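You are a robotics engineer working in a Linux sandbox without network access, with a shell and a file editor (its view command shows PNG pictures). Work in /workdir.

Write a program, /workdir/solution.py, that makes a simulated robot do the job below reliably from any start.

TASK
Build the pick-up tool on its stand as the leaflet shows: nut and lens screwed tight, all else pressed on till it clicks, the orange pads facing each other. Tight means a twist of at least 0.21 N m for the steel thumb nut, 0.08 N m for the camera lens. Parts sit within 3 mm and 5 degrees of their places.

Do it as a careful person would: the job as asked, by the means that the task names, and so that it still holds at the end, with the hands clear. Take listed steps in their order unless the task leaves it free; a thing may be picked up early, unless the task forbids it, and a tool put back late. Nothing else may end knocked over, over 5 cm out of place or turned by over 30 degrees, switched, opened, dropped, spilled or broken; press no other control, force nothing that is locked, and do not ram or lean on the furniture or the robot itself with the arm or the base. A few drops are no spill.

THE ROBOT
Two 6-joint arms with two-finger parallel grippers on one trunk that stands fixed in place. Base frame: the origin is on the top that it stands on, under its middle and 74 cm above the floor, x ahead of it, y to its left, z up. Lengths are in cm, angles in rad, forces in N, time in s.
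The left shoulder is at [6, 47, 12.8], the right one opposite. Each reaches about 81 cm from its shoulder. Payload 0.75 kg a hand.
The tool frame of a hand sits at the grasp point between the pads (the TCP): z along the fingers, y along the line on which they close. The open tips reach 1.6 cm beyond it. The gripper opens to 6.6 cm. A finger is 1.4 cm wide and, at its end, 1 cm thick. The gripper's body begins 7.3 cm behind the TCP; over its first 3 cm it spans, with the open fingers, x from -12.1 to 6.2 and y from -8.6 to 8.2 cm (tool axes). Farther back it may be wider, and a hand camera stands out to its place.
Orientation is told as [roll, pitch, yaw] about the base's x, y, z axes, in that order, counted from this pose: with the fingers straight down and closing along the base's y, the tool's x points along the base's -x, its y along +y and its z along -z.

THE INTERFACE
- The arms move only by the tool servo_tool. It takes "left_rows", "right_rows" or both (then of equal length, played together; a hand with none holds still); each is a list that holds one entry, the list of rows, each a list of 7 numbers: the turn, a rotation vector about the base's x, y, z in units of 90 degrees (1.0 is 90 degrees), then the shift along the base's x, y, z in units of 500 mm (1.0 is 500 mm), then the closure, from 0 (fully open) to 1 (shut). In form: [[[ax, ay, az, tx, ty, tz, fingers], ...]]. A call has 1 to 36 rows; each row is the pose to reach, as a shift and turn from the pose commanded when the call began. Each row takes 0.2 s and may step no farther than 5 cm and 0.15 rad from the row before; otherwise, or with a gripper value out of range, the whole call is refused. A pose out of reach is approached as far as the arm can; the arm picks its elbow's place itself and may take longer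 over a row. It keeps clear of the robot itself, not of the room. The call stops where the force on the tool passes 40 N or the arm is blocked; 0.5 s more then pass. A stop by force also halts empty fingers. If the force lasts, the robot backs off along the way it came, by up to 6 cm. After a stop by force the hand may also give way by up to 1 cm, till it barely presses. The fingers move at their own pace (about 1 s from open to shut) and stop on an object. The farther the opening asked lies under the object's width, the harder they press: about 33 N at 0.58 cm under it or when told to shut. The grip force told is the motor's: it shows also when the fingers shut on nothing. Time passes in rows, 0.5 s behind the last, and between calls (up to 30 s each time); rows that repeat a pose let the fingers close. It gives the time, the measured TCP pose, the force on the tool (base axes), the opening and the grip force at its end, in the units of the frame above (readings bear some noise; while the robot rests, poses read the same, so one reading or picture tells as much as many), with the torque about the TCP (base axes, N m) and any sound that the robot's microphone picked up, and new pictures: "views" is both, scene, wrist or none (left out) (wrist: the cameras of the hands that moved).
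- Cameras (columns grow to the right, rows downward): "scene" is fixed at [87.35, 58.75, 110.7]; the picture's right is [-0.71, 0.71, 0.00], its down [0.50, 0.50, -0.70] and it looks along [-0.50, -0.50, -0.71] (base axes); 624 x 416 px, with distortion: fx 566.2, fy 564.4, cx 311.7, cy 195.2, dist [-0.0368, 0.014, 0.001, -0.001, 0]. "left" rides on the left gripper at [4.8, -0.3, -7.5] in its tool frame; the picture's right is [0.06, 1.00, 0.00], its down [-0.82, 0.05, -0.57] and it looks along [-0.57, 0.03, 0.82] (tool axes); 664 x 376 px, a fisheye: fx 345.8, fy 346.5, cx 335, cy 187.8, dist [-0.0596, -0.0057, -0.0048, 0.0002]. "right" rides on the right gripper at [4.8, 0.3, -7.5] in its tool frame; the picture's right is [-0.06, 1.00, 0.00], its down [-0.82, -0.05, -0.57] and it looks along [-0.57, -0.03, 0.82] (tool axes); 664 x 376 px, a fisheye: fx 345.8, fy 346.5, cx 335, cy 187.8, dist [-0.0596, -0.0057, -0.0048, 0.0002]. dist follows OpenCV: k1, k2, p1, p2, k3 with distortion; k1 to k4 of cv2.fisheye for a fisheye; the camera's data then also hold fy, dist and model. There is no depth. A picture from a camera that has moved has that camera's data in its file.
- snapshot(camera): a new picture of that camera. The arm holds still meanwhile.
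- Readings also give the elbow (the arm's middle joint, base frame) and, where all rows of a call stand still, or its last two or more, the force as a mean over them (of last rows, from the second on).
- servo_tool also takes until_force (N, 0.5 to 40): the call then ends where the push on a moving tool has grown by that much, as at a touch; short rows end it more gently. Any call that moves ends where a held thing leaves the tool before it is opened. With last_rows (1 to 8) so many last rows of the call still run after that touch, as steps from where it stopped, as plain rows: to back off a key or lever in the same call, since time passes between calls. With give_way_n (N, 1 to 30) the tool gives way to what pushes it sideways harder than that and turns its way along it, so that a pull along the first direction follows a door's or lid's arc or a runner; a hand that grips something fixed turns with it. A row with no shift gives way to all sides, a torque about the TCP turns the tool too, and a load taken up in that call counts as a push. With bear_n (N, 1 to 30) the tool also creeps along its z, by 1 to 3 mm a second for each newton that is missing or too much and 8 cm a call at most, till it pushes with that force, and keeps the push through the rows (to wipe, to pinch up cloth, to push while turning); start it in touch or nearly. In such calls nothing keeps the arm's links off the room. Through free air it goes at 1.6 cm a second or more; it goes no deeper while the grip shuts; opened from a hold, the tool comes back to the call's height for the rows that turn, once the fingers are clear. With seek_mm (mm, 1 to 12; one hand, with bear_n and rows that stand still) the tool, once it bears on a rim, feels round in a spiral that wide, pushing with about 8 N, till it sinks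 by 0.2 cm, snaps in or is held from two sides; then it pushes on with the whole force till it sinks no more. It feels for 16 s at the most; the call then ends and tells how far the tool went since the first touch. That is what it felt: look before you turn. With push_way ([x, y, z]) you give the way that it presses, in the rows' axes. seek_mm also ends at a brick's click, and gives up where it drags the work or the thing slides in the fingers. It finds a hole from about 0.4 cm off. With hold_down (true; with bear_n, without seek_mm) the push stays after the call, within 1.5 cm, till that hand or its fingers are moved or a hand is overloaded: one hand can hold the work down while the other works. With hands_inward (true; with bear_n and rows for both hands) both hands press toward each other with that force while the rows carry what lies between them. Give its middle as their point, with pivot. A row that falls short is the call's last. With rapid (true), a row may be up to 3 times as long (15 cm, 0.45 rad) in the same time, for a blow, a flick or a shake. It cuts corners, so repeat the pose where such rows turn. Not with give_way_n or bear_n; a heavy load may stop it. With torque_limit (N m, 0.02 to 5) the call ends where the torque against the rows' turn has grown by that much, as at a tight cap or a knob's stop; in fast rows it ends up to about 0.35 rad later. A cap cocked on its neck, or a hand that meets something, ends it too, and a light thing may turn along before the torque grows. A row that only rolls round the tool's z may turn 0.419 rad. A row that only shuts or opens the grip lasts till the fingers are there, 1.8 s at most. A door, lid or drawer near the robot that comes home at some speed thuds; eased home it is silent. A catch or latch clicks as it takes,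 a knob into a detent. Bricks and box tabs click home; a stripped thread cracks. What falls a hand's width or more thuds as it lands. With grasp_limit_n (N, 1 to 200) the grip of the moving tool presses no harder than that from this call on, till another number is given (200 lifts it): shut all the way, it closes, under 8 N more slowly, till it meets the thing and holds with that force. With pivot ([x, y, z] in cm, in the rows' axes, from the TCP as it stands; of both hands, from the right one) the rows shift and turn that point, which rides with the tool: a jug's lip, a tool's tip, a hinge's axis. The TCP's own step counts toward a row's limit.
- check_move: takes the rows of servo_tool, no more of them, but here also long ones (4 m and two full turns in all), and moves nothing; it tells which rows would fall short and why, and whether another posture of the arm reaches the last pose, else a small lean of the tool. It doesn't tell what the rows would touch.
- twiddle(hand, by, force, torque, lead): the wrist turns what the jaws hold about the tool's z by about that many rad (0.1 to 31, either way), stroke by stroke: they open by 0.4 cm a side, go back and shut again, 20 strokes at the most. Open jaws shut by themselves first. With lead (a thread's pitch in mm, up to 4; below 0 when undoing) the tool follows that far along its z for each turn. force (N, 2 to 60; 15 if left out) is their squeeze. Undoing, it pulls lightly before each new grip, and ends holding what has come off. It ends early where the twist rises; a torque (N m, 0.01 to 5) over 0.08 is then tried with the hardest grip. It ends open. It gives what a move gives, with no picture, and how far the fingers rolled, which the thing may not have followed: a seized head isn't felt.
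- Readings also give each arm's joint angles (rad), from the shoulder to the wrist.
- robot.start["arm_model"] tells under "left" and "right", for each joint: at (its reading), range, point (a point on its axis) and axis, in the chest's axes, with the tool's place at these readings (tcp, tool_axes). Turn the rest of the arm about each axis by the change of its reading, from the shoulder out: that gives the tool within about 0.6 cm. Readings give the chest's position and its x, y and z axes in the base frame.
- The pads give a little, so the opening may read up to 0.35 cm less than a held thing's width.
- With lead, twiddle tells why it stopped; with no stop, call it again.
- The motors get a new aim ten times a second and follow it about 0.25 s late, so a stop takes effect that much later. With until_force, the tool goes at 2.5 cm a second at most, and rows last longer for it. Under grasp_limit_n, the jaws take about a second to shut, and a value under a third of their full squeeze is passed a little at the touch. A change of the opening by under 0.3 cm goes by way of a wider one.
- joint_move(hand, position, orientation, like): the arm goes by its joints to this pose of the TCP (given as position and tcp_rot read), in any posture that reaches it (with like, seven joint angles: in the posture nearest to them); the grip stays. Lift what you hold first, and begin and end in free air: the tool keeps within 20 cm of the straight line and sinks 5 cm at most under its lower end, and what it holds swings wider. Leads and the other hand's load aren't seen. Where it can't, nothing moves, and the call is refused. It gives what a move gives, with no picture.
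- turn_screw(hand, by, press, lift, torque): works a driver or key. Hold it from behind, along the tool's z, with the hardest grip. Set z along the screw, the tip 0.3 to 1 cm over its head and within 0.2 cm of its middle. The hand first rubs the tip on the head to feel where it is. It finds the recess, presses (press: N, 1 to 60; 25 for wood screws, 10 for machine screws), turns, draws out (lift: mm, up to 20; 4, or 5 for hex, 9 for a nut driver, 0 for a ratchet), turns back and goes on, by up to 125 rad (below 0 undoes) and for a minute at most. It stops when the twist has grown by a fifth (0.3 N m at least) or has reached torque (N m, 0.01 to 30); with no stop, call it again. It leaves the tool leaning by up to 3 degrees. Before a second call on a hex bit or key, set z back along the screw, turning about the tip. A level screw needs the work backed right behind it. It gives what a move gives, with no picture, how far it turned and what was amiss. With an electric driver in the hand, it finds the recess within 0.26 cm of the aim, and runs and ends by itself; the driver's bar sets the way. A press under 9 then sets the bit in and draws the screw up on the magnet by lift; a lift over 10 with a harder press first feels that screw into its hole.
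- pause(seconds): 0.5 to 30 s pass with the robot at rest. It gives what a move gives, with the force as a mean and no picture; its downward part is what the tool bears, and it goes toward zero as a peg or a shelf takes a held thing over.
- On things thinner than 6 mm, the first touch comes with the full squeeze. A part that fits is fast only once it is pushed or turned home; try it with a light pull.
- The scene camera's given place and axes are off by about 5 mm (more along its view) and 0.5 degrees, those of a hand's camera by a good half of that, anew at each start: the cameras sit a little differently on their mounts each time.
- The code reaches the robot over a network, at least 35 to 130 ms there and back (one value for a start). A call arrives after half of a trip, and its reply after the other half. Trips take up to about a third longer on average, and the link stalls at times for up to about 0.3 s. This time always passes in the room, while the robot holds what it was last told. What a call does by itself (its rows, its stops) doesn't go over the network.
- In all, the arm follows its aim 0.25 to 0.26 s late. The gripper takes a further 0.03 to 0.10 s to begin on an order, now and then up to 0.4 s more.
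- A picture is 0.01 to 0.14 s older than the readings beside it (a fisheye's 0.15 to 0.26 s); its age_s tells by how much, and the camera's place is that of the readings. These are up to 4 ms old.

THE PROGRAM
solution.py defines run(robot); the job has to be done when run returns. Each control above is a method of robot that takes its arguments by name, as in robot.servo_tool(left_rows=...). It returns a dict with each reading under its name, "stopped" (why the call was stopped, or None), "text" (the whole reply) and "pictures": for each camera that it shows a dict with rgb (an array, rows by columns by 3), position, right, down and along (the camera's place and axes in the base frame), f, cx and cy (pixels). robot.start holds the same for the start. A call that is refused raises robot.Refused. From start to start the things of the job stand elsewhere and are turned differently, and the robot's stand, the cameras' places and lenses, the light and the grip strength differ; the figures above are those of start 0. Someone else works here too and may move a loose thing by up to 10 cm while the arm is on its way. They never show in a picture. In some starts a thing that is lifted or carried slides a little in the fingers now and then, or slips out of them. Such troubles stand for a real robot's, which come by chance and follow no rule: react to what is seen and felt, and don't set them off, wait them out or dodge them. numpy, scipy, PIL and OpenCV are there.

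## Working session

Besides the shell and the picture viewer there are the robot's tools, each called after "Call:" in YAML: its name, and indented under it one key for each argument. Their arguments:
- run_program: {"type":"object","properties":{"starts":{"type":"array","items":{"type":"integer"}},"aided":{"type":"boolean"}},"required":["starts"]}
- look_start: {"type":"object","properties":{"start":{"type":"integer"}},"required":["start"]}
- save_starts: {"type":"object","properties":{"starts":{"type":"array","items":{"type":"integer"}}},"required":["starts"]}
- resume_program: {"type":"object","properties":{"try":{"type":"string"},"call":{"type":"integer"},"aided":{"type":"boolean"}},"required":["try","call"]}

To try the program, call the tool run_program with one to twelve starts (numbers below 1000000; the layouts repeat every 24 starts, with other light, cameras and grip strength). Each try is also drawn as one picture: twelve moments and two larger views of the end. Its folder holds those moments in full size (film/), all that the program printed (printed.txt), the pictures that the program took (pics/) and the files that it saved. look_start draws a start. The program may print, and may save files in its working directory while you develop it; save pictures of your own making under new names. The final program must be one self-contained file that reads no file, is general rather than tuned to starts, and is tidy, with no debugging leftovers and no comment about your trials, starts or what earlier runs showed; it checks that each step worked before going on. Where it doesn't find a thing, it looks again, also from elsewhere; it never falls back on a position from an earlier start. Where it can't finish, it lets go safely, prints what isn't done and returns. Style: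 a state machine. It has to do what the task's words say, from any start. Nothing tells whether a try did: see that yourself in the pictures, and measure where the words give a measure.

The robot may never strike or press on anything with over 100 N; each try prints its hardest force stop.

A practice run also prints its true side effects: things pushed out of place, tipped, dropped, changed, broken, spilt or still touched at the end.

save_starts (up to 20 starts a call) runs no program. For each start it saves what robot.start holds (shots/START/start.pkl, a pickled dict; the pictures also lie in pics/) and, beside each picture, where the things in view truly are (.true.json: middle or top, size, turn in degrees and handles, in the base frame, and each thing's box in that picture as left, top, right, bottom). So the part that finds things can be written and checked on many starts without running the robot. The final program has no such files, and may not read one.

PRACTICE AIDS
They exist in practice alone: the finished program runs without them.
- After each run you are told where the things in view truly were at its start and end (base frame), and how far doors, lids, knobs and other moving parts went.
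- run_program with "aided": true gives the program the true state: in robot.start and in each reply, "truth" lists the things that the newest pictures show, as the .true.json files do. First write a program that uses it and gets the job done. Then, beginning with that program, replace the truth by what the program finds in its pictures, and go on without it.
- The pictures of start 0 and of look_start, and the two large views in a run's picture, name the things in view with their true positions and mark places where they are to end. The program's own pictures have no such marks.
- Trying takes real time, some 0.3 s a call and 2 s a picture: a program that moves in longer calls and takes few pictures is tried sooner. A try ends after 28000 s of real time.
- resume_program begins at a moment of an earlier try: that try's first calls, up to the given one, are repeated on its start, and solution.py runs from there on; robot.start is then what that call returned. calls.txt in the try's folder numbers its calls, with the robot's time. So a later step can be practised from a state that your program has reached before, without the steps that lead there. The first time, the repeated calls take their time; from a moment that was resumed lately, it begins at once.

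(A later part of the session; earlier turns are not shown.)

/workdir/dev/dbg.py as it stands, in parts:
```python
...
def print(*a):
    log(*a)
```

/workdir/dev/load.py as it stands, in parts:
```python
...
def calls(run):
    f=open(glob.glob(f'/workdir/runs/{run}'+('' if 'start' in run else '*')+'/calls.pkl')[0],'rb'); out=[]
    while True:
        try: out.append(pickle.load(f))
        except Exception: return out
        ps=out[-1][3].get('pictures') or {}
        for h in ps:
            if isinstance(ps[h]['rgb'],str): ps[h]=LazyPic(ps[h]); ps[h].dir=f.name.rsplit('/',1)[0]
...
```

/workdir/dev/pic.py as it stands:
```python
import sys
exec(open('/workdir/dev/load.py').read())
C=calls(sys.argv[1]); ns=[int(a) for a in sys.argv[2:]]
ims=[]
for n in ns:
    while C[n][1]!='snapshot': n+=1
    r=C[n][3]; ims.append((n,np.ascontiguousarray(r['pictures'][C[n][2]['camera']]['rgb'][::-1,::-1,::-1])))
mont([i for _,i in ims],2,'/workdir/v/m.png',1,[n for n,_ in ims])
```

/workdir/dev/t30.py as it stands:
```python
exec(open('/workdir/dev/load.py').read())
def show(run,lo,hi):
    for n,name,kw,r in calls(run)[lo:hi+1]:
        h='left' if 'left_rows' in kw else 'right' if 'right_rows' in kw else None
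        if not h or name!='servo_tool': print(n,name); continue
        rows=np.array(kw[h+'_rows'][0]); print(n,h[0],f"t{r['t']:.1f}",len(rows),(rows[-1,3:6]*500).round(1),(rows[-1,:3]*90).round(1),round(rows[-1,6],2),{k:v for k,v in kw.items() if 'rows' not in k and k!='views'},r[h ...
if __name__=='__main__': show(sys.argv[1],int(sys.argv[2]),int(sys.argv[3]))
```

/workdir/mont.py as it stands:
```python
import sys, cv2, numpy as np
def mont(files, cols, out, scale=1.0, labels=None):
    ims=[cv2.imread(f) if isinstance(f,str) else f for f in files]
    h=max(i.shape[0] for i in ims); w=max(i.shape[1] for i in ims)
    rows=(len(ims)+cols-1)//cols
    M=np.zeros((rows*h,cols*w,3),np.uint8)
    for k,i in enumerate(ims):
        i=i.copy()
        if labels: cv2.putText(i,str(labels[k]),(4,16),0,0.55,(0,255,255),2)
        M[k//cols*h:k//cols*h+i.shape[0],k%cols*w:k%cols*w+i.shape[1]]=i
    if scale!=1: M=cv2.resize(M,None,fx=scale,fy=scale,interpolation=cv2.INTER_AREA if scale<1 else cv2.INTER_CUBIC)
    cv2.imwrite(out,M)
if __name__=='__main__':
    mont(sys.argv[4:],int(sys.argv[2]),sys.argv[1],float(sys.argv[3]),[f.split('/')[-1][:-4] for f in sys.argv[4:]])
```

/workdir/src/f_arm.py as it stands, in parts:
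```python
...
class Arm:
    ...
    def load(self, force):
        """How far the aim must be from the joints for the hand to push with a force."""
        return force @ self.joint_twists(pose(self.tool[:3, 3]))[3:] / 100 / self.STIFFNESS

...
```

```bash
cd /workdir; for s in 72 73 75 77 78; do echo; echo START $s; grep -v " see " runs/045_start$s/log.txt | awk '/CHECK camera/{f=1} f' | grep -E "== .*(ring|lens)|!|RESEAT|reseated|Trouble|press" | grep -v "torque grew\|== .*RESEAT" | cut -c1-150 | tr '\n' ';' | sed 's/ \+/ /g'; done
```

```text
START 72
[575 802s] == state570 real 1505s lens [ 22. -17.] r c7.1 w3.87 -78/-0>15/0 (3s);[641 912s] ! pop ;[724 1022s] ! snap ;[757 1063s] ! snap ;[829 1133s] ! snap ;[868 1187s] ! snap ;[875 1190s] == state870 real 2096s ring light [ 6. -30.] r c7.2 w5.78 85/0>165/0 (5s);[921 1251s] ! pop ;[924 1255s] ! snap ;[925 1256s] press 21 SNAP 9.5/7 7.1/8 5.5/9 5.5/9 xy [ 0.9 -0.2];[930 1259s] RESEAT camera [23. -6.] r c10.6 w4.03 90/-48>90/-48;[938 1278s] ! snap ;[940 1283s] reseated True;[968 1326s] ! snap ;
START 73
[394 588s] == state387 real 1052s lens [23. -7.] r c8.9 w3.87 18/-0>-1/-0 (7s);[445 657s] ! pop ;[482 717s] ! pop ;[500 742s] RESEAT camera [13. 0.] l c2.5 w4.02 -1/-0>-1/-0;[508 759s] ! snap ;[510 762s] reseated True;[567 829s] ! snap ;[600 872s] ! snap ;[644 919s] ! snap ;[679 958s] Trouble: the finger does not go in.;[699 980s] ! snap ;[708 991s] == state701 real 1656s ring light [32. 16.] l c7.1 w5.78 2/-0>-31/-0 (10s);[757 1051s] ! snap, pop ;[764 1061s] RESEAT camera [13. 0.] r c10.6 w4.02 179/-48>179/-48;[784 1094s] ! snap ;[785 1096s] press 21 SNAP 5.7/10 4.5/4 4.0/4 3.1/8 2.7/15 xy [ 1.5 -0.1];[787 1100s] reseated True;[818 1144s] ! snap ;
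START 75
[461 707s] == state454 real 1258s lens [26. -3.] r c6.6 w3.87 3/-0>-0/-0 (7s);[500 760s] ! pop ;[596 895s] RESEAT camera [12. 1.] l c2.6 w4.02 -0/0>-0/0;[604 910s] ! snap ;[606 914s] reseated True;[652 970s] ! snap ;[694 1026s] ! snap ;[725 1069s] ! snap ;[728 1072s] Trouble: no hand can get at the finger.;[847 1204s] ! snap ;[856 1215s] == state849 real 2008s ring light [23. 22.] l c7.1 w5.78 -124/0>-30/-0 (9s);[903 1276s] ! snap ;[936 1314s] ! snap ;
START 77
[662 852s] == state657 real 1465s lens [38. 17.] l c6.7 w3.87 -98/-0>-30/-0 (2s);[703 912s] ! pop ;[802 1046s] ! snap ;[835 1093s] ! snap ;[893 1145s] ! snap ;[926 1190s] ! snap ;[935 1201s] == state928 real 1987s ring light [22. 13.] l c7.1 w5.78 -84/0>-30/-0 (10s);[986 1264s] ! snap ;[987 1265s] press 21 SNAP 10.7/2 10.5/2 6.3/2 6.3/2 xy [ 0.2 -0.1];[1020 1308s] ! snap ;
START 78
[423 609s] == state418 real 1117s lens [25. 10.] l c6.4 w3.87 5/-0>-15/-0 (3s);[444 638s] ! pop ;[487 704s] ! snap ;[495 716s] ! pop ;[523 751s] RESEAT camera [13. 6.] l c2.5 w4.02 1/0>1/0;[531 767s] ! snap ;[533 771s] reseated True;[577 818s] ! snap ;[609 859s] ! snap ;[666 907s] ! snap ;[698 949s] ! snap ;[707 960s] == state700 real 1648s ring light [36. 12.] l c7.2 w5.78 -164/0>-29/0 (9s);[753 1022s] ! snap ;[784 1060s] ! snap ;
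```

```bash
cd /workdir; for s in 72 73 77 78 83; do echo; echo START $s; grep -v " see " runs/045_start$s/log.txt | awk '/CHECK lens TIGHTEN/{f=1} /CHECK lens SEARCH/{exit} f' | cut -c1-80 | sed 's/stopped in row \([0-9]*\) (.*hand): the torque.*/T\1/' | tr '\n' ';' | sed 's/ \+/ /g'; done
```

```text
START 72
[606 848s] CHECK lens TIGHTEN sup0.49 [-0.2 0.5 3.3 -0. -0.3 0.1] true [22.3;[608 852s] range [-2.8 2.8] at 0.9;[619 869s] stroke 5.59/5.60 False sq7 tw0.05 at [-0.6 -0.7 -3.4];[626 885s] stroke 5.59/5.60 False sq7 tw0.05 at [ 0. -0.6 0.5];[635 903s] stroke 5.59/5.60 False sq7 tw0.05 at [ 0. -0.4 -0.3];[641 912s] ! pop ;[643 917s] ! snap T8;[644 918s] stroke 2.48/5.60 True sq7 tw0.05 at [-0.7 0.4 -1.9];[655 932s] ! T3;[656 932s] stroke 0.05/1.00 True sq14 tw0.11 at [-0.4 -0. -1.5];[664 942s] ! T3;[665 943s] stroke 0.05/1.00 True sq14 tw0.11 at [-0.2 -1.3 -1. ];
START 73
[426 628s] CHECK lens TIGHTEN sup0.48 [-0.6 -0.1 3.7 0.4 0.3 0. ] true [12.7;[428 631s] range [-1.13 2.8 ] at 1.47;[439 648s] stroke 3.91/3.93 False sq7 tw0.05 at [-0.5 -1.4 -0.8];[445 657s] ! pop ;[448 663s] stroke 3.91/3.93 False sq7 tw0.05 at [0. 0.2 0.2];[456 677s] stroke 3.91/3.93 False sq7 tw0.05 at [ 0.1 -1.2 -0.8];[465 692s] stroke 3.90/3.93 False sq7 tw0.05 at [ 0.5 1. -0.4];[472 705s] ! snap T10;[473 706s] stroke 3.88/3.93 True sq7 tw0.05 at [-0. -0.7 -1.3];[482 717s] ! pop ;[483 721s] ! T8;[484 722s] stroke 0.26/1.00 True sq14 tw0.11 at [-0. -0.5 -0.6];[492 731s] ! T3;[493 732s] stroke 0.06/1.00 True sq14 tw0.11 at [ 0.2 0.7 -0.7];
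START 77
[691 893s] CHECK lens TIGHTEN sup0.46 [ 0.5 0.3 3.6 -0.1 -0.1 -0. ] true [12.7;[693 897s] range [-2.8 1.08] at -0.92;[703 912s] ! pop ;[704 913s] stroke 3.87/3.88 False sq7 tw0.05 at [-0. 0.4 -1.4];[711 926s] stroke 3.87/3.88 False sq7 tw0.05 at [ 0.3 1. -0.2];[720 941s] stroke 3.87/3.88 False sq7 tw0.05 at [ 0.7 0.6 -0.9];[728 954s] stroke 3.87/3.88 False sq7 tw0.05 at [-0.3 0.1 0.4];[736 968s] ! T9;[737 969s] stroke 3.25/3.88 True sq7 tw0.05 at [-0.6 0.4 -1.4];[750 984s] ! snap T3;[751 985s] stroke 0.07/1.00 True sq14 tw0.11 at [ 0.3 0.3 -3.1];[756 992s] ! T6;[757 993s] stroke 0.18/1.00 True sq14 tw0.11 at [ 0.5 -0.1 0.5];
START 78
[450 644s] CHECK lens TIGHTEN sup0.50 [-0.4 -0. 3.3 0.5 0.2 0. ] true [12.8;[452 648s] range [-2.8 0.78] at -1.22;[462 663s] stroke 3.57/3.58 False sq7 tw0.05 at [-0.2 -0.6 -1.6];[469 675s] stroke 3.58/3.58 False sq7 tw0.05 at [-0.3 0.9 -0. ];[479 690s] stroke 3.57/3.58 False sq7 tw0.05 at [ 0.3 -0.7 0.4];[487 704s] ! snap ;[488 704s] stroke 3.56/3.58 False sq7 tw0.05 at [-0.1 -0.2 -1.7];[495 716s] ! pop ;[496 717s] stroke 3.58/3.58 False sq7 tw0.05 at [-0.1 0.1 -0.1];[504 728s] ! T4;[505 729s] stroke 1.30/3.58 True sq7 tw0.05 at [-0.6 1.3 -4. ];[510 738s] ! T8;[511 739s] stroke 0.22/1.00 True sq14 tw0.11 at [ 1. -1.6 -1.6];[517 747s] ! T5;[518 748s] stroke 0.15/1.00 True sq14 tw0.11 at [-0.8 -2.6 0.6];
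START 83
[445 658s] CHECK lens TIGHTEN sup0.49 [-0.4 -0.5 3.1 0.5 0.4 -0.1] true [22.3;[447 661s] range [-2.8 2.8] at 0.92;[456 678s] ! pop ;[457 679s] stroke 5.59/5.60 False sq7 tw0.05 at [0. 0.7 0.3];[466 697s] stroke 5.59/5.60 False sq7 tw0.05 at [ 1.2 0.3 -1.3];[474 713s] stroke 5.59/5.60 False sq7 tw0.05 at [ 0.6 -0.1 -1.7];[480 725s] ! T7;[481 725s] stroke 2.38/5.60 True sq7 tw0.05 at [-1.2 -0.8 -0.4];[494 747s] ! snap T22;[495 748s] stroke 0.82/1.00 True sq14 tw0.11 at [-0.1 -0.5 -1.6];[502 756s] ! T3;[503 757s] ! pop ;[503 757s] stroke 0.04/1.00 True sq14 tw0.11 at [-0.3 -0.2 -1.1];
```

```bash
cd /workdir; python3 dev/t30.py 045_start83 741 758 | cut -c1-170; echo;  python3 dev/t30.py 045_start82 1031 1041 | cut -c1-170; echo; python3 dev/t30.py 045_start72 914 927 | cut -c1-170; echo; python3 dev/t30.py 045_start73 750 760 | cut -c1-170
```

```text
741 snapshot
742 r t1069.5 1 [0. 0. 0.] [0. 0. 0.] 0.39 {} [22.75, -5.64, 16.47] [ -0.9   1.6 166.8] F [1.0, 0.7, -3.5] 3.9 0.1  
743 r t1071.8 9 [ -6.8   1.7 -15. ] [-0.2  0.1  0.1] 0.39 {} [22.08, -5.28, 16.2] [ -2.3   1.8 166.7] F [1.1, 0.3, 2.4] 3.99 0.1  
744 r t1072.8 2 [ 0.4 -0.4 -2. ] [-0.4 -0.   0.1] 0.39 {} [22.08, -5.28, 15.97] [ -2.2   1.7 166.7] F [2.3, 2.1, 2.8] 3.99 0.1  
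745 r t1073.8 2 [ 0.4 -0.4 -2. ] [-0.4 -0.   0. ] 0.39 {} [22.02, -5.41, 15.6] [ -1.2   1.6 166.8] F [-1.8, -6.0, -0.7] 3.99 0.1  
746 r t1074.8 2 [ 0.8  0.3 -2. ] [-0.2 -0.1  0. ] 0.39 {} [22.1, -5.38, 15.47] [ -1.2   1.9 166.9] F [-2.0, -5.2, 0.0] 3.99 0.0  
747 r t1075.7 2 [ 0.3  0.2 -2. ] [-0.2  0.  -0. ] 0.39 {} [22.19, -5.36, 15.34] [ -1.    2.1 167. ] F [-2.2, -9.2, -1.0] 3.98 0.0  
748 r t1076.7 2 [-0.1  0.1 -2. ] [-0.2  0.1 -0.1] 0.39 {} [22.19, -5.36, 15.33] [ -1.    2.1 167. ] F [-1.8, -3.5, 3.3] 3.98 0.2  
749 r t1077.6 2 [-0.1  0.1 -2. ] [-0.2  0.1 -0.1] 0.39 {} [22.17, -5.35, 15.3] [ -0.9   2.  167. ] F [-2.5, -8.7, 4.1] 3.98 0.4  
750 r t1078.6 2 [ 0.   0.1 -2. ] [-0.2  0.1 -0.1] 0.39 {} [22.17, -5.35, 15.27] [ -0.8   2.  167. ] F [-3.8, -8.6, 3.7] 3.98 1.3  
751 r t1079.6 2 [-0.   0.1  0. ] [ 0.   0.  -0.1] 0.39 {} [22.17, -5.34, 15.27] [ -0.8   2.  166.9] F [0.1, -3.5, 7.8] 3.98 0.3  
752 r t1080.5 2 [-0.  0.  0.] [ 0.  0. -0.] 0.39 {} [22.17, -5.34, 15.26] [ -0.8   2.  166.8] F [0.0, -2.6, 9.7] 3.98 0.4  
753 r t1081.7 3 [-0.4 -0.9 -3.4] [-0.5  0.2 -0. ] 0.39 {} [22.18, -5.34, 15.2] [ -0.7   2.  166.8] F [0.2, -1.1, 12.1] 3.98 0.4  
754 r t1082.9 3 [-0.4 -0.9 -4. ] [-0.6  0.2 -0. ] 0.39 {} [22.18, -5.31, 14.82] [ -0.4   2.  166.8] F [1.1, 1.0, 11.1] 3.98 0.1 snap 
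755 r t1083.8 2 [0.8 1.9 3. ] [ 0.5 -0.2  0. ] 0.39 {} [22.18, -5.31, 14.81] [ -0.2   2.1 166.8] F [-3.9, -9.2, 5.2] 3.98 1.0  
756 r t1085.4 5 [ 1.7 -0.1 39.9] [ 2.7 -0.2  0.2] 0.39 {} [22.02, -5.19, 16.75] [ -0.4   1.4 166.9] F [-1.2, -1.0, -6.1] 3.97 0.0 pop 
757 r t1086.4 1 [0. 0. 0.] [0. 0. 0.] 0.0 {} [22.04, -5.09, 17.03] [ -1.1   1.2 166.9] F [1.7, 6.4, -1.3] 6.56 0.1  
758 snapshot

1031 l t1323.8 1 [0. 0. 0.] [0. 0. 0.] 0.39 {} [12.29, 9.98, 16.47] [ 0.1 24.9  8.8] F [1.2, -3.6, -3.6] 3.93 0.0  
1032 l t1326.1 8 [  1.7  -1.2 -15.8] [-0.3  0.1  0.1] 0.39 {} [12.36, 9.65, 15.88] [-2.1 24.7  7.6] F [-1.1, 2.4, 1.1] 4.01 0.0  
1033 l t1327.1 2 [ 0.4  0.7 -2.1] [0.6 0.  0.2] 0.39 {} [12.33, 9.7, 15.74] [-1.6 24.8  7.9] F [-0.2, 1.0, 2.7] 4.01 0.1  
1034 l t1328.1 2 [ 0.5  0.4 -2.1] [ 0.5 -0.   0.1] 0.39 {} [12.35, 9.68, 15.58] [-1.3 24.8  8.2] F [-1.0, 0.9, 3.7] 4.01 0.1  
1035 l t1329.2 2 [ 0.5  0.5 -2.1] [ 0.5 -0.   0.1] 0.39 {} [12.36, 9.7, 15.55] [-1.  24.8  8.6] F [-0.8, 2.4, 5.2] 4.01 0.0  
1036 l t1330.2 2 [ 0.4  0.4 -2.1] [ 0.4 -0.  -0.1] 0.39 {} [12.37, 9.7, 15.51] [-0.9 24.9  8.7] F [-1.7, 2.0, 5.9] 4.01 0.0  
1037 l t1331.2 2 [ 0.4  0.4 -2.1] [ 0.4 -0.  -0.1] 0.39 {} [12.37, 9.69, 15.44] [-0.8 24.8  8.7] F [-1.5, 3.6, 8.4] 4.01 0.1  
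1038 l t1332.3 2 [ 0.4  0.4 -2.1] [ 0.4  0.  -0.1] 0.39 {} [12.37, 9.67, 15.05] [-0.1 25.   9. ] F [-2.7, 4.3, 5.1] 4.02 0.1 snap 
1039 l t1333.8 4 [-0.9 -3.2 31.6] [-2.4 -0.   0.1] 0.39 {} [12.36, 9.76, 16.57] [ 0.2 25.1  8.5] F [0.1, -0.1, -6.2] 4.0 0.0 pop 
1040 l t1335.0 1 [0. 0. 0.] [0. 0. 0.] 0.0 {} [12.36, 9.73, 16.74] [-0.1 25.   8.5] F [1.2, -2.1, -3.9] 6.6 0.0  
1041 snapshot

914 r t1244.3 2 [-0.4  0.2 -2. ] [-0.2  0.2 -0. ] 0.39 {} [22.43, -6.12, 15.45] [  1.4   2.1 167.2] F [-2.0, -3.0, 1.5] 3.99 0.0  
915 r t1245.3 2 [-0.1  0.3 -2. ] [-0.2  0.1  0. ] 0.39 {} [22.44, -6.1, 15.28] [  1.6   2.  167.2] F [-1.9, -3.4, 0.6] 3.99 0.1  
916 r t1246.3 2 [-0.2  0.2 -2. ] [-0.2  0.2  0. ] 0.39 {} [22.47, -5.99, 15.17] [  1.4   2.1 167.2] F [-0.8, 0.7, 3.8] 3.99 0.1  
917 r t1247.2 2 [-0.3 -0.3 -2. ] [-0.4  0.2  0. ] 0.39 {} [22.42, -6.16, 14.94] [  2.2   2.  167.2] F [-0.8, -0.5, 4.8] 4.0 0.2  
918 r t1248.2 2 [-0.1  0.5 -2. ] [-0.1  0.1  0. ] 0.39 {} [22.42, -6.16, 14.94] [  2.2   1.9 167.2] F [-3.8, -9.9, 0.8] 4.0 0.2  
919 r t1249.2 2 [-0.   0.5 -2. ] [-0.1  0.1  0. ] 0.39 {} [22.42, -6.16, 14.94] [  2.2   1.9 167.2] F [-3.7, -5.7, 5.7] 4.0 0.6  
920 r t1250.2 2 [-0.1  0.5 -2. ] [-0.1  0.1  0. ] 0.39 {} [22.43, -6.15, 14.89] [  2.2   1.8 167.2] F [-3.7, -6.2, 7.6] 4.0 0.5  
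921 r t1251.2 2 [-0.1  0.4 -0. ] [0.1 0.  0. ] 0.39 {} [22.45, -6.12, 14.84] [  2.3   1.8 167.2] F [-4.9, -8.3, 7.4] 4.0 0.2 pop 
922 r t1252.2 2 [-0.2  0.3 -0. ] [0.1 0.1 0. ] 0.39 {} [22.46, -6.11, 14.84] [  2.3   1.8 167.2] F [-3.7, -8.0, 6.9] 4.0 0.3  
923 r t1253.4 3 [-0.3 -0.8 -3.4] [-0.5  0.2 -0. ] 0.39 {} [22.45, -6.12, 14.6] [  2.6   1.7 167.1] F [-2.6, -6.4, 7.3] 4.0 0.3  
924 r t1254.6 3 [ 0.   0.1 -2.4] [-0.3  0.1  0. ] 0.39 {} [22.5, -6.07, 14.44] [  2.6   1.6 167.1] F [0.7, -1.1, 12.2] 4.0 0.4 snap 
925 r t1255.6 2 [0.3 0.8 1.8] [ 0.3 -0.1  0. ] 0.39 {} [22.5, -6.08, 14.44] [  2.6   1.5 167.2] F [-5.0, -10.1, 5.1] 4.0 0.2  
926 r t1257.2 5 [-1.  -0.2 39.6] [ 1.8 -1.8 -0.3] 0.39 {} [22.6, -6.19, 16.5] [  2.7   2.2 167.1] F [0.8, -3.6, -6.6] 4.01 0.0  
927 r t1259.2 1 [0. 0. 0.] [0. 0. 0.] 0.0 {} [22.62, -6.18, 16.56] [  2.7   2.3 167.1] F [0.3, 3.0, 2.1] 6.62 0.0  

750 l t1044.0 2 [ 0.3 -0.5 -2. ] [ 0.1 -0.  -0. ] 0.39 {} [13.53, 0.79, 15.27] [  0.4  -1.3 -32.4] F [1.3, -1.9, 3.8] 3.97 0.1  
751 l t1044.9 2 [-0.1  0.3 -2. ] [ 0.4  0.1 -0. ] 0.39 {} [13.56, 0.83, 15.21] [  0.6  -1.2 -32.4] F [0.4, 2.4, 2.9] 3.96 0.1  
752 l t1045.9 2 [-0.2  0.1 -2. ] [0.3 0.1 0. ] 0.39 {} [13.56, 0.83, 15.19] [  0.6  -1.2 -32.4] F [0.9, 1.6, 5.3] 3.97 0.1  
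753 l t1046.9 2 [-0.2  0.1 -2. ] [0.3 0.1 0. ] 0.39 {} [13.54, 0.83, 15.16] [  0.8  -1.1 -32.4] F [-1.0, 10.6, 3.0] 3.97 0.9  
754 l t1047.8 2 [-0.1  0.  -2. ] [ 0.3  0.1 -0. ] 0.39 {} [13.54, 0.8, 15.13] [  0.8  -1.1 -32.4] F [0.1, 1.8, 7.2] 3.97 0.4  
755 l t1048.8 2 [-0.1  0.2 -2. ] [ 0.3  0.1 -0. ] 0.39 {} [13.52, 0.8, 15.05] [  0.9  -1.  -32.4] F [-0.3, 8.3, 7.0] 3.97 0.3  
756 l t1049.8 2 [-0.   0.2 -2. ] [0.3 0.  0. ] 0.39 {} [13.52, 0.8, 15.04] [  0.9  -1.  -32.4] F [1.3, -0.8, 11.9] 3.97 0.7  
757 l t1050.8 2 [-0.   0.2 -2. ] [0.3 0.  0. ] 0.39 {} [13.53, 0.8, 14.67] [  1.3  -0.7 -32.4] F [0.6, 5.5, 6.7] 3.97 0.2 snap, pop 
758 l t1052.3 5 [ 0.  -0.3 41.6] [-2.9 -0.6 -0.1] 0.39 {} [13.45, 0.99, 16.52] [  1.5  -0.4 -32.3] F [0.0, 0.6, -6.5] 3.97 0.1  
759 l t1053.5 1 [0. 0. 0.] [0. 0. 0.] 0.0 {} [13.46, 0.9, 16.8] [  1.1  -0.8 -32.3] F [0.3, -3.7, -2.9] 6.55 0.0  
760 snapshot
```

```bash
cd /workdir; grep -v " see " runs/045_start74/log.txt | awk '/CHECK plate/{f=1} f' | cut -c1-200 | head -70; python3 dev/t30.py 045_start74 108 114 | cut -c1-200; cat dev/tr.py
```

```text
[94 174s] CHECK plate SEARCH sup0.69 [ 0.9  0.5  1.  -0.3  0.   0.6] true [12.7, -6.1] z4.3 yaw-90.0 tilt0
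[100 181s] == state93 real 458s nut [35. -2.] r c7.5 w2.75 150/-0>-1/-0 (9s)
[103 188s]  merit nut 1.25
[106 191s]  merit nut 1.23
[111 201s]   !  stopped in row 15 (right hand): the held thing left the tool
[111 201s] Trouble: the nut slipped out of the right hand.
[153 268s]  hints nut0.96(40,4,1.9,t180) nut0.92(42,-13,0.0,t0) nut0.91(-4,41,1.4,t90) nut0.91(42,-28,0.0,t0) nut0.90(40,10,0.6,t51) nut0.89(27,-67,0.6,t51)
[225 391s]  reset_aim
[227 392s]  hints nut0.99(19,13,0.7,t50) nut0.98(50,12,1.4,t90) nut0.95(41,11,0.0,t0) nut0.95(42,-6,0.6,t51) nut0.94(42,-28,0.6,t51) nut0.93(40,4,1.9,t180)
[292 492s]  hints nut0.93(19,16,1.4,t90) nut0.86(33,6,1.4,t90) nut0.78(41,-25,1.4,t90) nut0.76(-4,-19,0.6,t51) nut0.75(15,-43,1.4,t90) nut0.75(40,-19,0.0,t0)
[314 532s] Not found: nut
[316 538s] Not mounted: nut, blue coupling, red coupling, vacuum block, gripper body, camera, lens, cup, cup, finger, finger, ring light, diffuser
[316 538s] END real 993
108 r t195.4 1 [0. 0. 0.] [0. 0. 0.] 1.0 {'grasp_limit_n': 200} [34.59, -1.26, 1.85] [ -1.1   0.6 151.7] F [-5.9, -5.9, 1.8] 2.7 24.0  
109 r t197.0 5 [ 1.8  2.8 43.5] [ 1.2 -0.7 -0. ] 1.0 {} [34.54, -1.35, 4.4] [ -0.1   0.5 151.7] F [1.4, 3.0, -4.5] 2.7 24.0  
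110 check_move
111 r t200.8 29 [-230.3  -43.5   77. ] [   5.1   10.8 -150.9] 1.0 {} [23.48, -1.09, 12.59] [-0.6 -2.3 80.9] F [-5.0, -10.6, -3.5] 0.02 18.8  stopped in row 15 (right hand): the held thing lef
112 r t201.8 1 [0. 0. 0.] [0. 0. 0.] 0.83 {'grasp_limit_n': 200} [23.55, -1.06, 12.57] [-0.6 -2.4 80.9] F [-3.5, -6.9, -0.3] 1.13 0.1  
113 r t204.7 11 [-0.3  6.1 52.7] [ 3.4 -1.1 -0.7] 0.83 {} [23.77, -0.43, 16.45] [-1.  -4.4 80.5] F [0.2, 1.4, -5.1] 1.13 0.0  
114 check_move
exec(open('/workdir/dev/load.py').read())
run,word=sys.argv[1:3]; lo,hi=(map(int,sys.argv[3:5]) if len(sys.argv)>3 else (0,99999)); last=None
for n,name,kw,r in calls(run):
    if lo<=n<=hi and r.get('truth') and r.get('pictures'):
        z=[(t['centre'],t['yaw'],t['tilt']) for t in truth_list(r['truth']) if word in t['name']]
        if z and z!=last: print(n,z); last=z
```

```bash
cd /workdir; cat src/g_find.py
```

```text
# ----------------------------------------------------------------------------------------
# Finding things: painting the models and comparing them with a picture
# ----------------------------------------------------------------------------------------


def tint(rgb):
    """Colours as their difference from the bench's, with hue counting for more than brightness."""
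    def parts(c):
        total = c.sum(-1, keepdims=True) + 30
        return np.concatenate([0.4 * np.log(total), c @ np.array([[3, -1.5], [0, 3], [-3, -1.5]], c.dtype) / total], -1)
    difference = (parts(rgb) - parts(TABLE_COLOUR)).astype(np.float32)
    return difference / np.sqrt(1 + (difference ** 2).sum(-1, keepdims=True) / 0.8)


FACE_TINTS = tint(FACE_COLOURS)
SURE = 1.1


def paint(shape, at, camera, rays):
    """How far off each of the camera's rays meets the shape, and the tint that it has there."""
    seen_at = inverse(camera) @ at
    reach, piece, face = shape.cast(inverse(seen_at)[:3, 3], rays.reshape(-1, 3) @ seen_at[:3, :3])
    tints = FACE_TINTS[shape.material[piece], 1 * (np.abs(at[2, face]) > 0.7)]
    return reach.reshape(rays.shape[:-1]), tints.reshape(rays.shape)


def symmetry(kind):
    """In how many turns about its axis a thing looks the same."""
    return len(HANDLING[kind].turns) if kind in HANDLING else 1 + (kind == "rest")


@cache
def resting_poses(kind):
    """The ways in which a thing can lie on the bench, turned every way that looks different; upright first."""
    shape, turns = SHAPES[kind], symmetry(kind)
    middle, sides = shape.middle, shape.high - shape.low
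    lying = [np.eye(3)] + [turn(X * np.pi)] * (kind in HANDLING and kind not in ("plate", "finger", "vacuum block"))
    for k in (0, 1)[:1 + (turns <= 2)] if kind in HANDLING and sides[2] > sides[0] / 2 else ():
        points = np.vstack([np.c_[a[:, k], b[:, 2]] for a in (shape.lows, shape.highs) for b in (shape.lows, shape.highs)])
        hull = cv2.approxPolyDP(cv2.convexHull((points - middle[[k, 2]]).astype(np.float32)), 0.04, True)[:, 0]
        for a, b in zip(hull, np.roll(hull, 1, 0)):
            along = unit(b - a)
            down = np.zeros(3)
            down[[k, 2]] = unit(a - along * (a @ along))
            steady = min(-a @ along, b @ along) > 0.08 * (a @ down[[k, 2]])
            if steady and abs(down[2]) < 0.9 and (turns == 1 or down[k] > 0):
                lying.append(Rotation.align_vectors([-Z], [down])[0].as_matrix())
    poses = []
    for rotation in lying:
        centre = rotation @ middle
        base = pose((-centre[0], -centre[1], -shape.lowest(rotation)), rotation)
        poses.append([flat(0, 0, 0, yaw) @ base for yaw in ROUND[:24 // turns if abs(rotation[2, 2]) > 0.9 else 24]])
    return poses


def tilt_of(at):
    return np.arccos(np.clip(at[2, 2], -1, 1))


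def overlap(shape, at, other, there):
    """Whether two things would stand in each other's place."""
    return any(a.distance(apply(inverse(p) @ q, [b.middle]))[0] < 0.3 * b.girth
               for a, p, b, q in ((shape, at, other, there), (other, there, shape, at)))


class Scan:
    """A view, and what of it the things that are known account for."""

    SIDE = 20

    def __init__(self, view, camera, surroundings):
        self.view, self.camera, self.surroundings = view, camera, surroundings
        self.tints = tint(view.image)
        self.backdrop = np.zeros_like(self.tints)
        self.depth = np.full(view.clear.shape, np.inf)
        self.known, self.blurred = [], {}
        rays = view.lens.grid_rays @ camera[:3, :3].T
        self.off_bench = surroundings.inland_at(camera[:3, 3] + rays * camera[2, 3] / np.maximum(-rays[..., 2:], 1e-3)) < 1

    def explain(self, shape, at):
        lens = self.view.lens
        points = apply(inverse(self.camera) @ at, shape.hull)
        pixels = lens.project(points[unit(points)[:, 2] > 0.3])
        if len(pixels):
            low, high = np.maximum(pixels.min(0) - 3, 0).astype(int), np.maximum(pixels.max(0) + 3, 0).astype(int)
            window = np.s_[low[1]:high[1], low[0]:high[0]]
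            reach, tints = paint(shape, at, self.camera, lens.grid_rays[window])
            self.backdrop[window] = np.where((reach < self.depth[window])[..., None], tints, self.backdrop[window])
            self.depth[window] = np.minimum(self.depth[window], reach)
        self.known.append((shape, at))
        self.blurred = {}

    def behind(self, pitch):
        """The backdrop for a thing with samples so many pixels apart; off the bench, the picture without such things."""
        image = np.where(self.view.clear[..., None], np.minimum(self.view.image, 255), TABLE_COLOUR).astype(np.uint8)
        coarse = cv2.medianBlur(cv2.resize(image, None, fx=0.5 / pitch, fy=0.5 / pitch, interpolation=cv2.INTER_AREA), 23)
        own = cv2.resize(tint(coarse.astype(np.float32)), image.shape[1::-1])
        return np.where((self.off_bench & np.isinf(self.depth))[..., None], own, self.backdrop)

    def layers(self, pitch, small):
        """The picture and the backdrop, as blurred as samples so many pixels apart need them."""
        level = round(2 * np.log2(max(pitch, 1)))
        if (level, small) not in self.blurred:
            clear, pitch = self.view.clear[..., None].astype(np.float32), 2 ** (level / 2)
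            layers = ((self.tints, np.sqrt(0.49 * pitch ** 2 - 0.4)), (self.behind(pitch) if small else self.backdrop, np.hypot(0.7 * pitch, 0.6)))
            self.blurred[level, small] = [cv2.GaussianBlur(layer * clear, (0, 0), width) for layer, width in layers]
        return self.blurred[level, small]

    def blobs(self):
        """Pixels where something stands out from the backdrop on all sides, each with its rough radius."""
        energies = [np.clip(np.linalg.norm(np.subtract(*self.layers(*how)), axis=2) / 0.3 - 0.3, 0, 1) for how in ((1, False), (1.4, True))]
        layers = np.dstack([*energies, self.view.clear.astype(np.float32)])
        for level in range(1, 6):
            layers = cv2.pyrDown(layers)
            smooth = cv2.GaussianBlur(layers, (0, 0), 2.2, borderType=cv2.BORDER_CONSTANT)
            for kind, where in enumerate([1, self.off_bench[::2 ** level, ::2 ** level]][:1 + (level < 3)]):
                energy = (smooth[..., kind] + 0.02) / (smooth[..., 2] + 0.05)
                xx, xy, yy = (cv2.Sobel(energy, -1, 2 - k, k) / 4 for k in range(3))
                response = (-(xx + yy) / 2 - np.hypot((xx - yy) / 2, xy)) * (smooth[..., 2] > 0.5) * where
                for row, column in np.argwhere((response >= cv2.dilate(response, np.ones((5, 5)))) & (response > 0.015)):
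                    yield np.array([column, row]) * 2.0 ** level, 3.3 * 2 ** level

    def place(self, pixel, height):
        """Where a thing stands whose middle, so high above its foot, is seen at a pixel."""
        eye, ray = self.camera[:3, 3], self.camera[:3, :3] @ self.view.lens.rays(pixel)
        spot = eye + ray * (height - eye[2]) / min(ray[2], -1e-3)
        floor = max([0] + [40 - shape.cast(apply(inverse(at), (*spot[:2], 40)), -at[2:3, :3])[0][0] for shape, at in self.known
                           if shape.high[2] < 9])
        return np.r_[(eye + ray * (floor + height - eye[2]) / min(ray[2], -1e-3))[:2], floor]

    def match(self, shape, poses, reach=0):
        """Of some poses about one spot, slid over the picture: the best likeness (1 at most), its pose, the slide."""
        lens, back = self.view.lens, inverse(self.camera)
        pixels = lens.project(np.vstack([apply(back @ at, shape.corners) for at in poses]))
        middle, size = (pixels.max(0) + pixels.min(0)) / 2, np.ptp(pixels, axis=0)
        pitch = max(np.sqrt(size.prod()) / self.SIDE, 0.7)
        counts = np.minimum(size / pitch / 2 + 4, 40).astype(int)
        wide = middle + pitch * np.dstack(np.meshgrid(*(np.arange(-n - reach, n + reach + 1) for n in counts)))
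        grid = wide[reach:len(wide) - reach, reach:wide.shape[1] - reach]
        seen, backdrop = (sample(layer, wide) for layer in self.layers(pitch, shape.girth < 5))
        clear = sample(self.view.clear, wide, cv2.INTER_NEAREST).astype(np.float32)[..., None]
        rays, excess = lens.rays(grid), (seen - backdrop) * clear
        hidden = sample(np.minimum(self.depth, 1e3).astype(np.float32), grid, cv2.INTER_NEAREST)

        def dot(a, b):
            return np.einsum("ijk,ijk->ij", a, b)[..., None]

        picture = np.dstack([excess, backdrop * clear, dot(excess, backdrop), dot(backdrop, backdrop) * clear, dot(excess, excess), clear,
                             clear * np.clip(2 - dot(excess, excess) / 0.04, 0, 1)])
        picture = sliding_window_view(picture.transpose(2, 0, 1).copy(), grid.shape[:2], (1, 2)).reshape(11, -1, grid[..., 0].size)
        best = (0.0, poses[0], np.zeros(2))
        for at in poses:
            depth, tints = paint(shape, at, self.camera, rays)
            solid = (depth < hidden + 0.5).astype(np.float32)
            cover = cv2.GaussianBlur(solid, (0, 0), 0.8).ravel()
            colour = cv2.GaussianBlur(tints * solid[..., None], (0, 0), 0.8).reshape(-1, 3).T
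            around = cv2.dilate(solid, cv2.getStructuringElement(cv2.MORPH_ELLIPSE, (7, 7))).ravel()
            agreement = sum(picture[k] @ colour[k] for k in range(3)) - picture[6] @ cover
            expected = (picture[9] @ (colour ** 2).sum(0) + picture[7] @ cover ** 2
                        - 2 * sum(picture[3 + k] @ (colour[k] * cover) for k in range(3)))
            shown = picture[9] @ around / (around.sum() + 1e-6)
            border = around * (cover < 0.02)
            clean = picture[10] @ border / (picture[9] @ border + 0.05 * border.sum() + 1e-6)
            likeness = (2 * agreement / (expected + picture[8] @ around + 1e-3)
                        * np.clip(2.5 * shown - 0.9, 0, 1) * np.minimum(0.5 + 0.7 * clean, 1))
            k = likeness.argmax()
            if likeness[k] > best[0]:
                best = (likeness[k], at, (np.array(divmod(k, 2 * reach + 1)[::-1]) - reach) * pitch)
        return best

    def settle(self, shape, poses, pixel, reach):
        """The best likeness, and its pose, of a thing that rests in one of these ways near a pixel."""
        spot = self.place(pixel, apply(poses[0], shape.middle)[2])
        likeness, at, slide = self.match(shape, [pose(spot) @ p for p in poses], reach)
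        return likeness, pose(-spot) @ at, pixel + slide

    def candidates(self, kinds, upright=True):
        """Likeness, kind and pose for all that the blobs might be, the likeliest first."""
        found = []
        for pixel, radius in self.blobs():
            ray = self.camera[:3, :3] @ self.view.lens.rays(pixel)
            inland = self.surroundings.room(self.place(pixel, 1.5)[None])
            for kind in (kind for kind in kinds if ray[2] < -0.55 and inland > -SHAPES[kind].radius):
                shape = SHAPES[kind]
                size = shape.girth * self.view.lens.focal[0] * -ray[2] / max(self.camera[2, 3] - shape.middle[2], 3)
                for poses in resting_poses(kind)[:1 if upright else None] if 0.5 < size / radius < 1.7 else ():
                    likeness, at, centre = self.settle(shape, poses[::3], pixel, 5)
                    for step in (15 * DEG, 5 * DEG)[:1 + (len(poses) > 1)]:
                        if likeness > 0.45:
                            turns = [flat(0, 0, 0, k * step) @ at for k in (0, -1, 1)[:len(poses)]]
                            likeness, at, centre = self.settle(shape, turns, centre, 2)
                    if likeness > 0.55:
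                        found.append((likeness, kind, pose(self.place(centre, apply(at, shape.middle)[2])) @ at))
        return sorted(found, key=lambda entry: -entry[0])

    def weigh(self, shape, at, doubt):
        """How well a thing near this pose accounts for the picture's colours and edges, and its refined pose."""
        hiders = [(other, inverse(self.camera) @ there) for other, there in self.known
                  if np.linalg.norm((there - at)[:2, 3]) < other.radius + shape.radius + 6]
        best = (0.0, at)
        for search in (0, 12):
            fit = Fit(self.view, shape, inverse(self.camera) @ best[1], doubt, search, hiders, at[2, 3] < 2.5)
            refined = self.camera @ fit.seen_at
            best = max(best, (self.match(shape, [refined])[0] + 0.5 * fit.support, refined), key=lambda entry: entry[0])
            if not 0.9 < best[0] < 1.2 or shape.girth < 2:
                break
        return best

    def guesses(self, kinds, least, calibrated=True):
        """Merit, kind and pose for what the picture may show; before the arm is calibrated, of upright things only."""
        weighed = []
        for likeness, kind, at in self.candidates(kinds, not calibrated):
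            shape = SHAPES[kind]
            if likeness > least - 0.38 and not any(merit > likeness + 0.4 and overlap(shape, at, SHAPES[other], there)
                                                   for merit, other, there in weighed):
                middle = pose(apply(at, shape.middle))
                for angle in {"finger": QUARTERS, "plate": HALVES, "stand": HALVES}.get(kind, [0]):
                    turned = middle @ flat(0, 0, 0, angle) @ inverse(middle) @ at
                    merit, refined = self.weigh(shape, turned, resting_doubt(turned, 1.5, 8, 0.5, 0.2 if calibrated else 0.6))
                    weighed.append((merit, kind, refined))
        return [guess for guess in weighed if guess[0] > least]

    def reweigh(self, guesses, yaw, shift):
        """Guesses made from another picture, with their merit and pose in this one."""
        weighed = [self.weigh(SHAPES[kind], at, resting_doubt(at, 1.5, yaw, shift, 0.15)) for _, kind, at in guesses]
        return [(merit, kind, at) for (_, kind, _), (merit, at) in zip(guesses, weighed)]


def near(guess, spot):
    _, kind, at = guess
    return np.linalg.norm((apply(at, SHAPES[kind].middle) - spot)[:2]) < 2.5


def distinct(guesses, least):
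    """The best guess for each place, the clearest first; a thing is less likely to be found upside down."""
    kept = []
    for merit, kind, at in sorted(guesses, key=lambda guess: 0.03 * (guess[2][2, 2] < -0.8) - guess[0]):
        if merit > least and not any(overlap(SHAPES[kind], at, SHAPES[other], there) for _, other, there in kept):
            kept.append((merit, kind, at))
    return kept
```

```bash
cd /workdir; python3 dev/tr.py 045_start74 nut 100 320; python3 - <<'E'
exec(open('/workdir/dev/load.py').read())
C=calls('045_start74'); last=None
for n,name,kw,r in C:
    if r.get('truth') and r.get('pictures'):
        tr=r['truth']; tr=tr if isinstance(tr,list) else tr.get('things') or [t for v in tr.values() if isinstance(v,list) for t in v]
        z=[(t['centre'],t['yaw']) for t in tr if 'leaflet' in t['name']]
        if z and z!=last: print(n,z); last=z
print([ (n,kw['camera'][0]) for n,name,kw,r in C if name=='snapshot' and n>111])
E
python3 dev/pic.py 045_start74 114 122 128 154 160 285
```

```text
103 [([34.8, -1.5, 1.0], 118.0, 0)]
117 [([39.2, 4.4, 1.4], 141.0, 90)]
237 [([34.2, 6.1, 1.4], 100.0, 90)]
243 [([34.0, 6.1, 1.4], 100.0, 90)]
0 [([50.8, -7.9, 13.3], -88.0)]
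237 [([47.7, -10.2, 13.3], -80.0)]
243 [([47.6, -10.2, 13.3], -80.0)]
[(117, 'r'), (123, 'l'), (127, 'l'), (131, 'l'), (135, 'l'), (141, 'r'), (145, 'r'), (149, 'r'), (153, 'r'), (159, 'l'), (165, 'r'), (171, 'l'), (177, 'r'), (183, 'l'), (189, 'r'), (195, 'l'), (199, 'l'), (203, 'l'), (207, 'l'), (213, 'r'), (217, 'r'), (221, 'r'), (227, 'r'), (233, 'l'), (237, 'l'), (243, 'r'), (247, 'r'), (251, 'r'), (255, 'r'), (262, 'l'), (266, 'l'), (270, 'l'), (274, 'l'), (280, 'r'), (284, 'r'), (288, 'r'), (292, 'r'), (296, 'r'), (300, 'r'), (304, 'r'), (310, 'l'), (314, 'l')]
```

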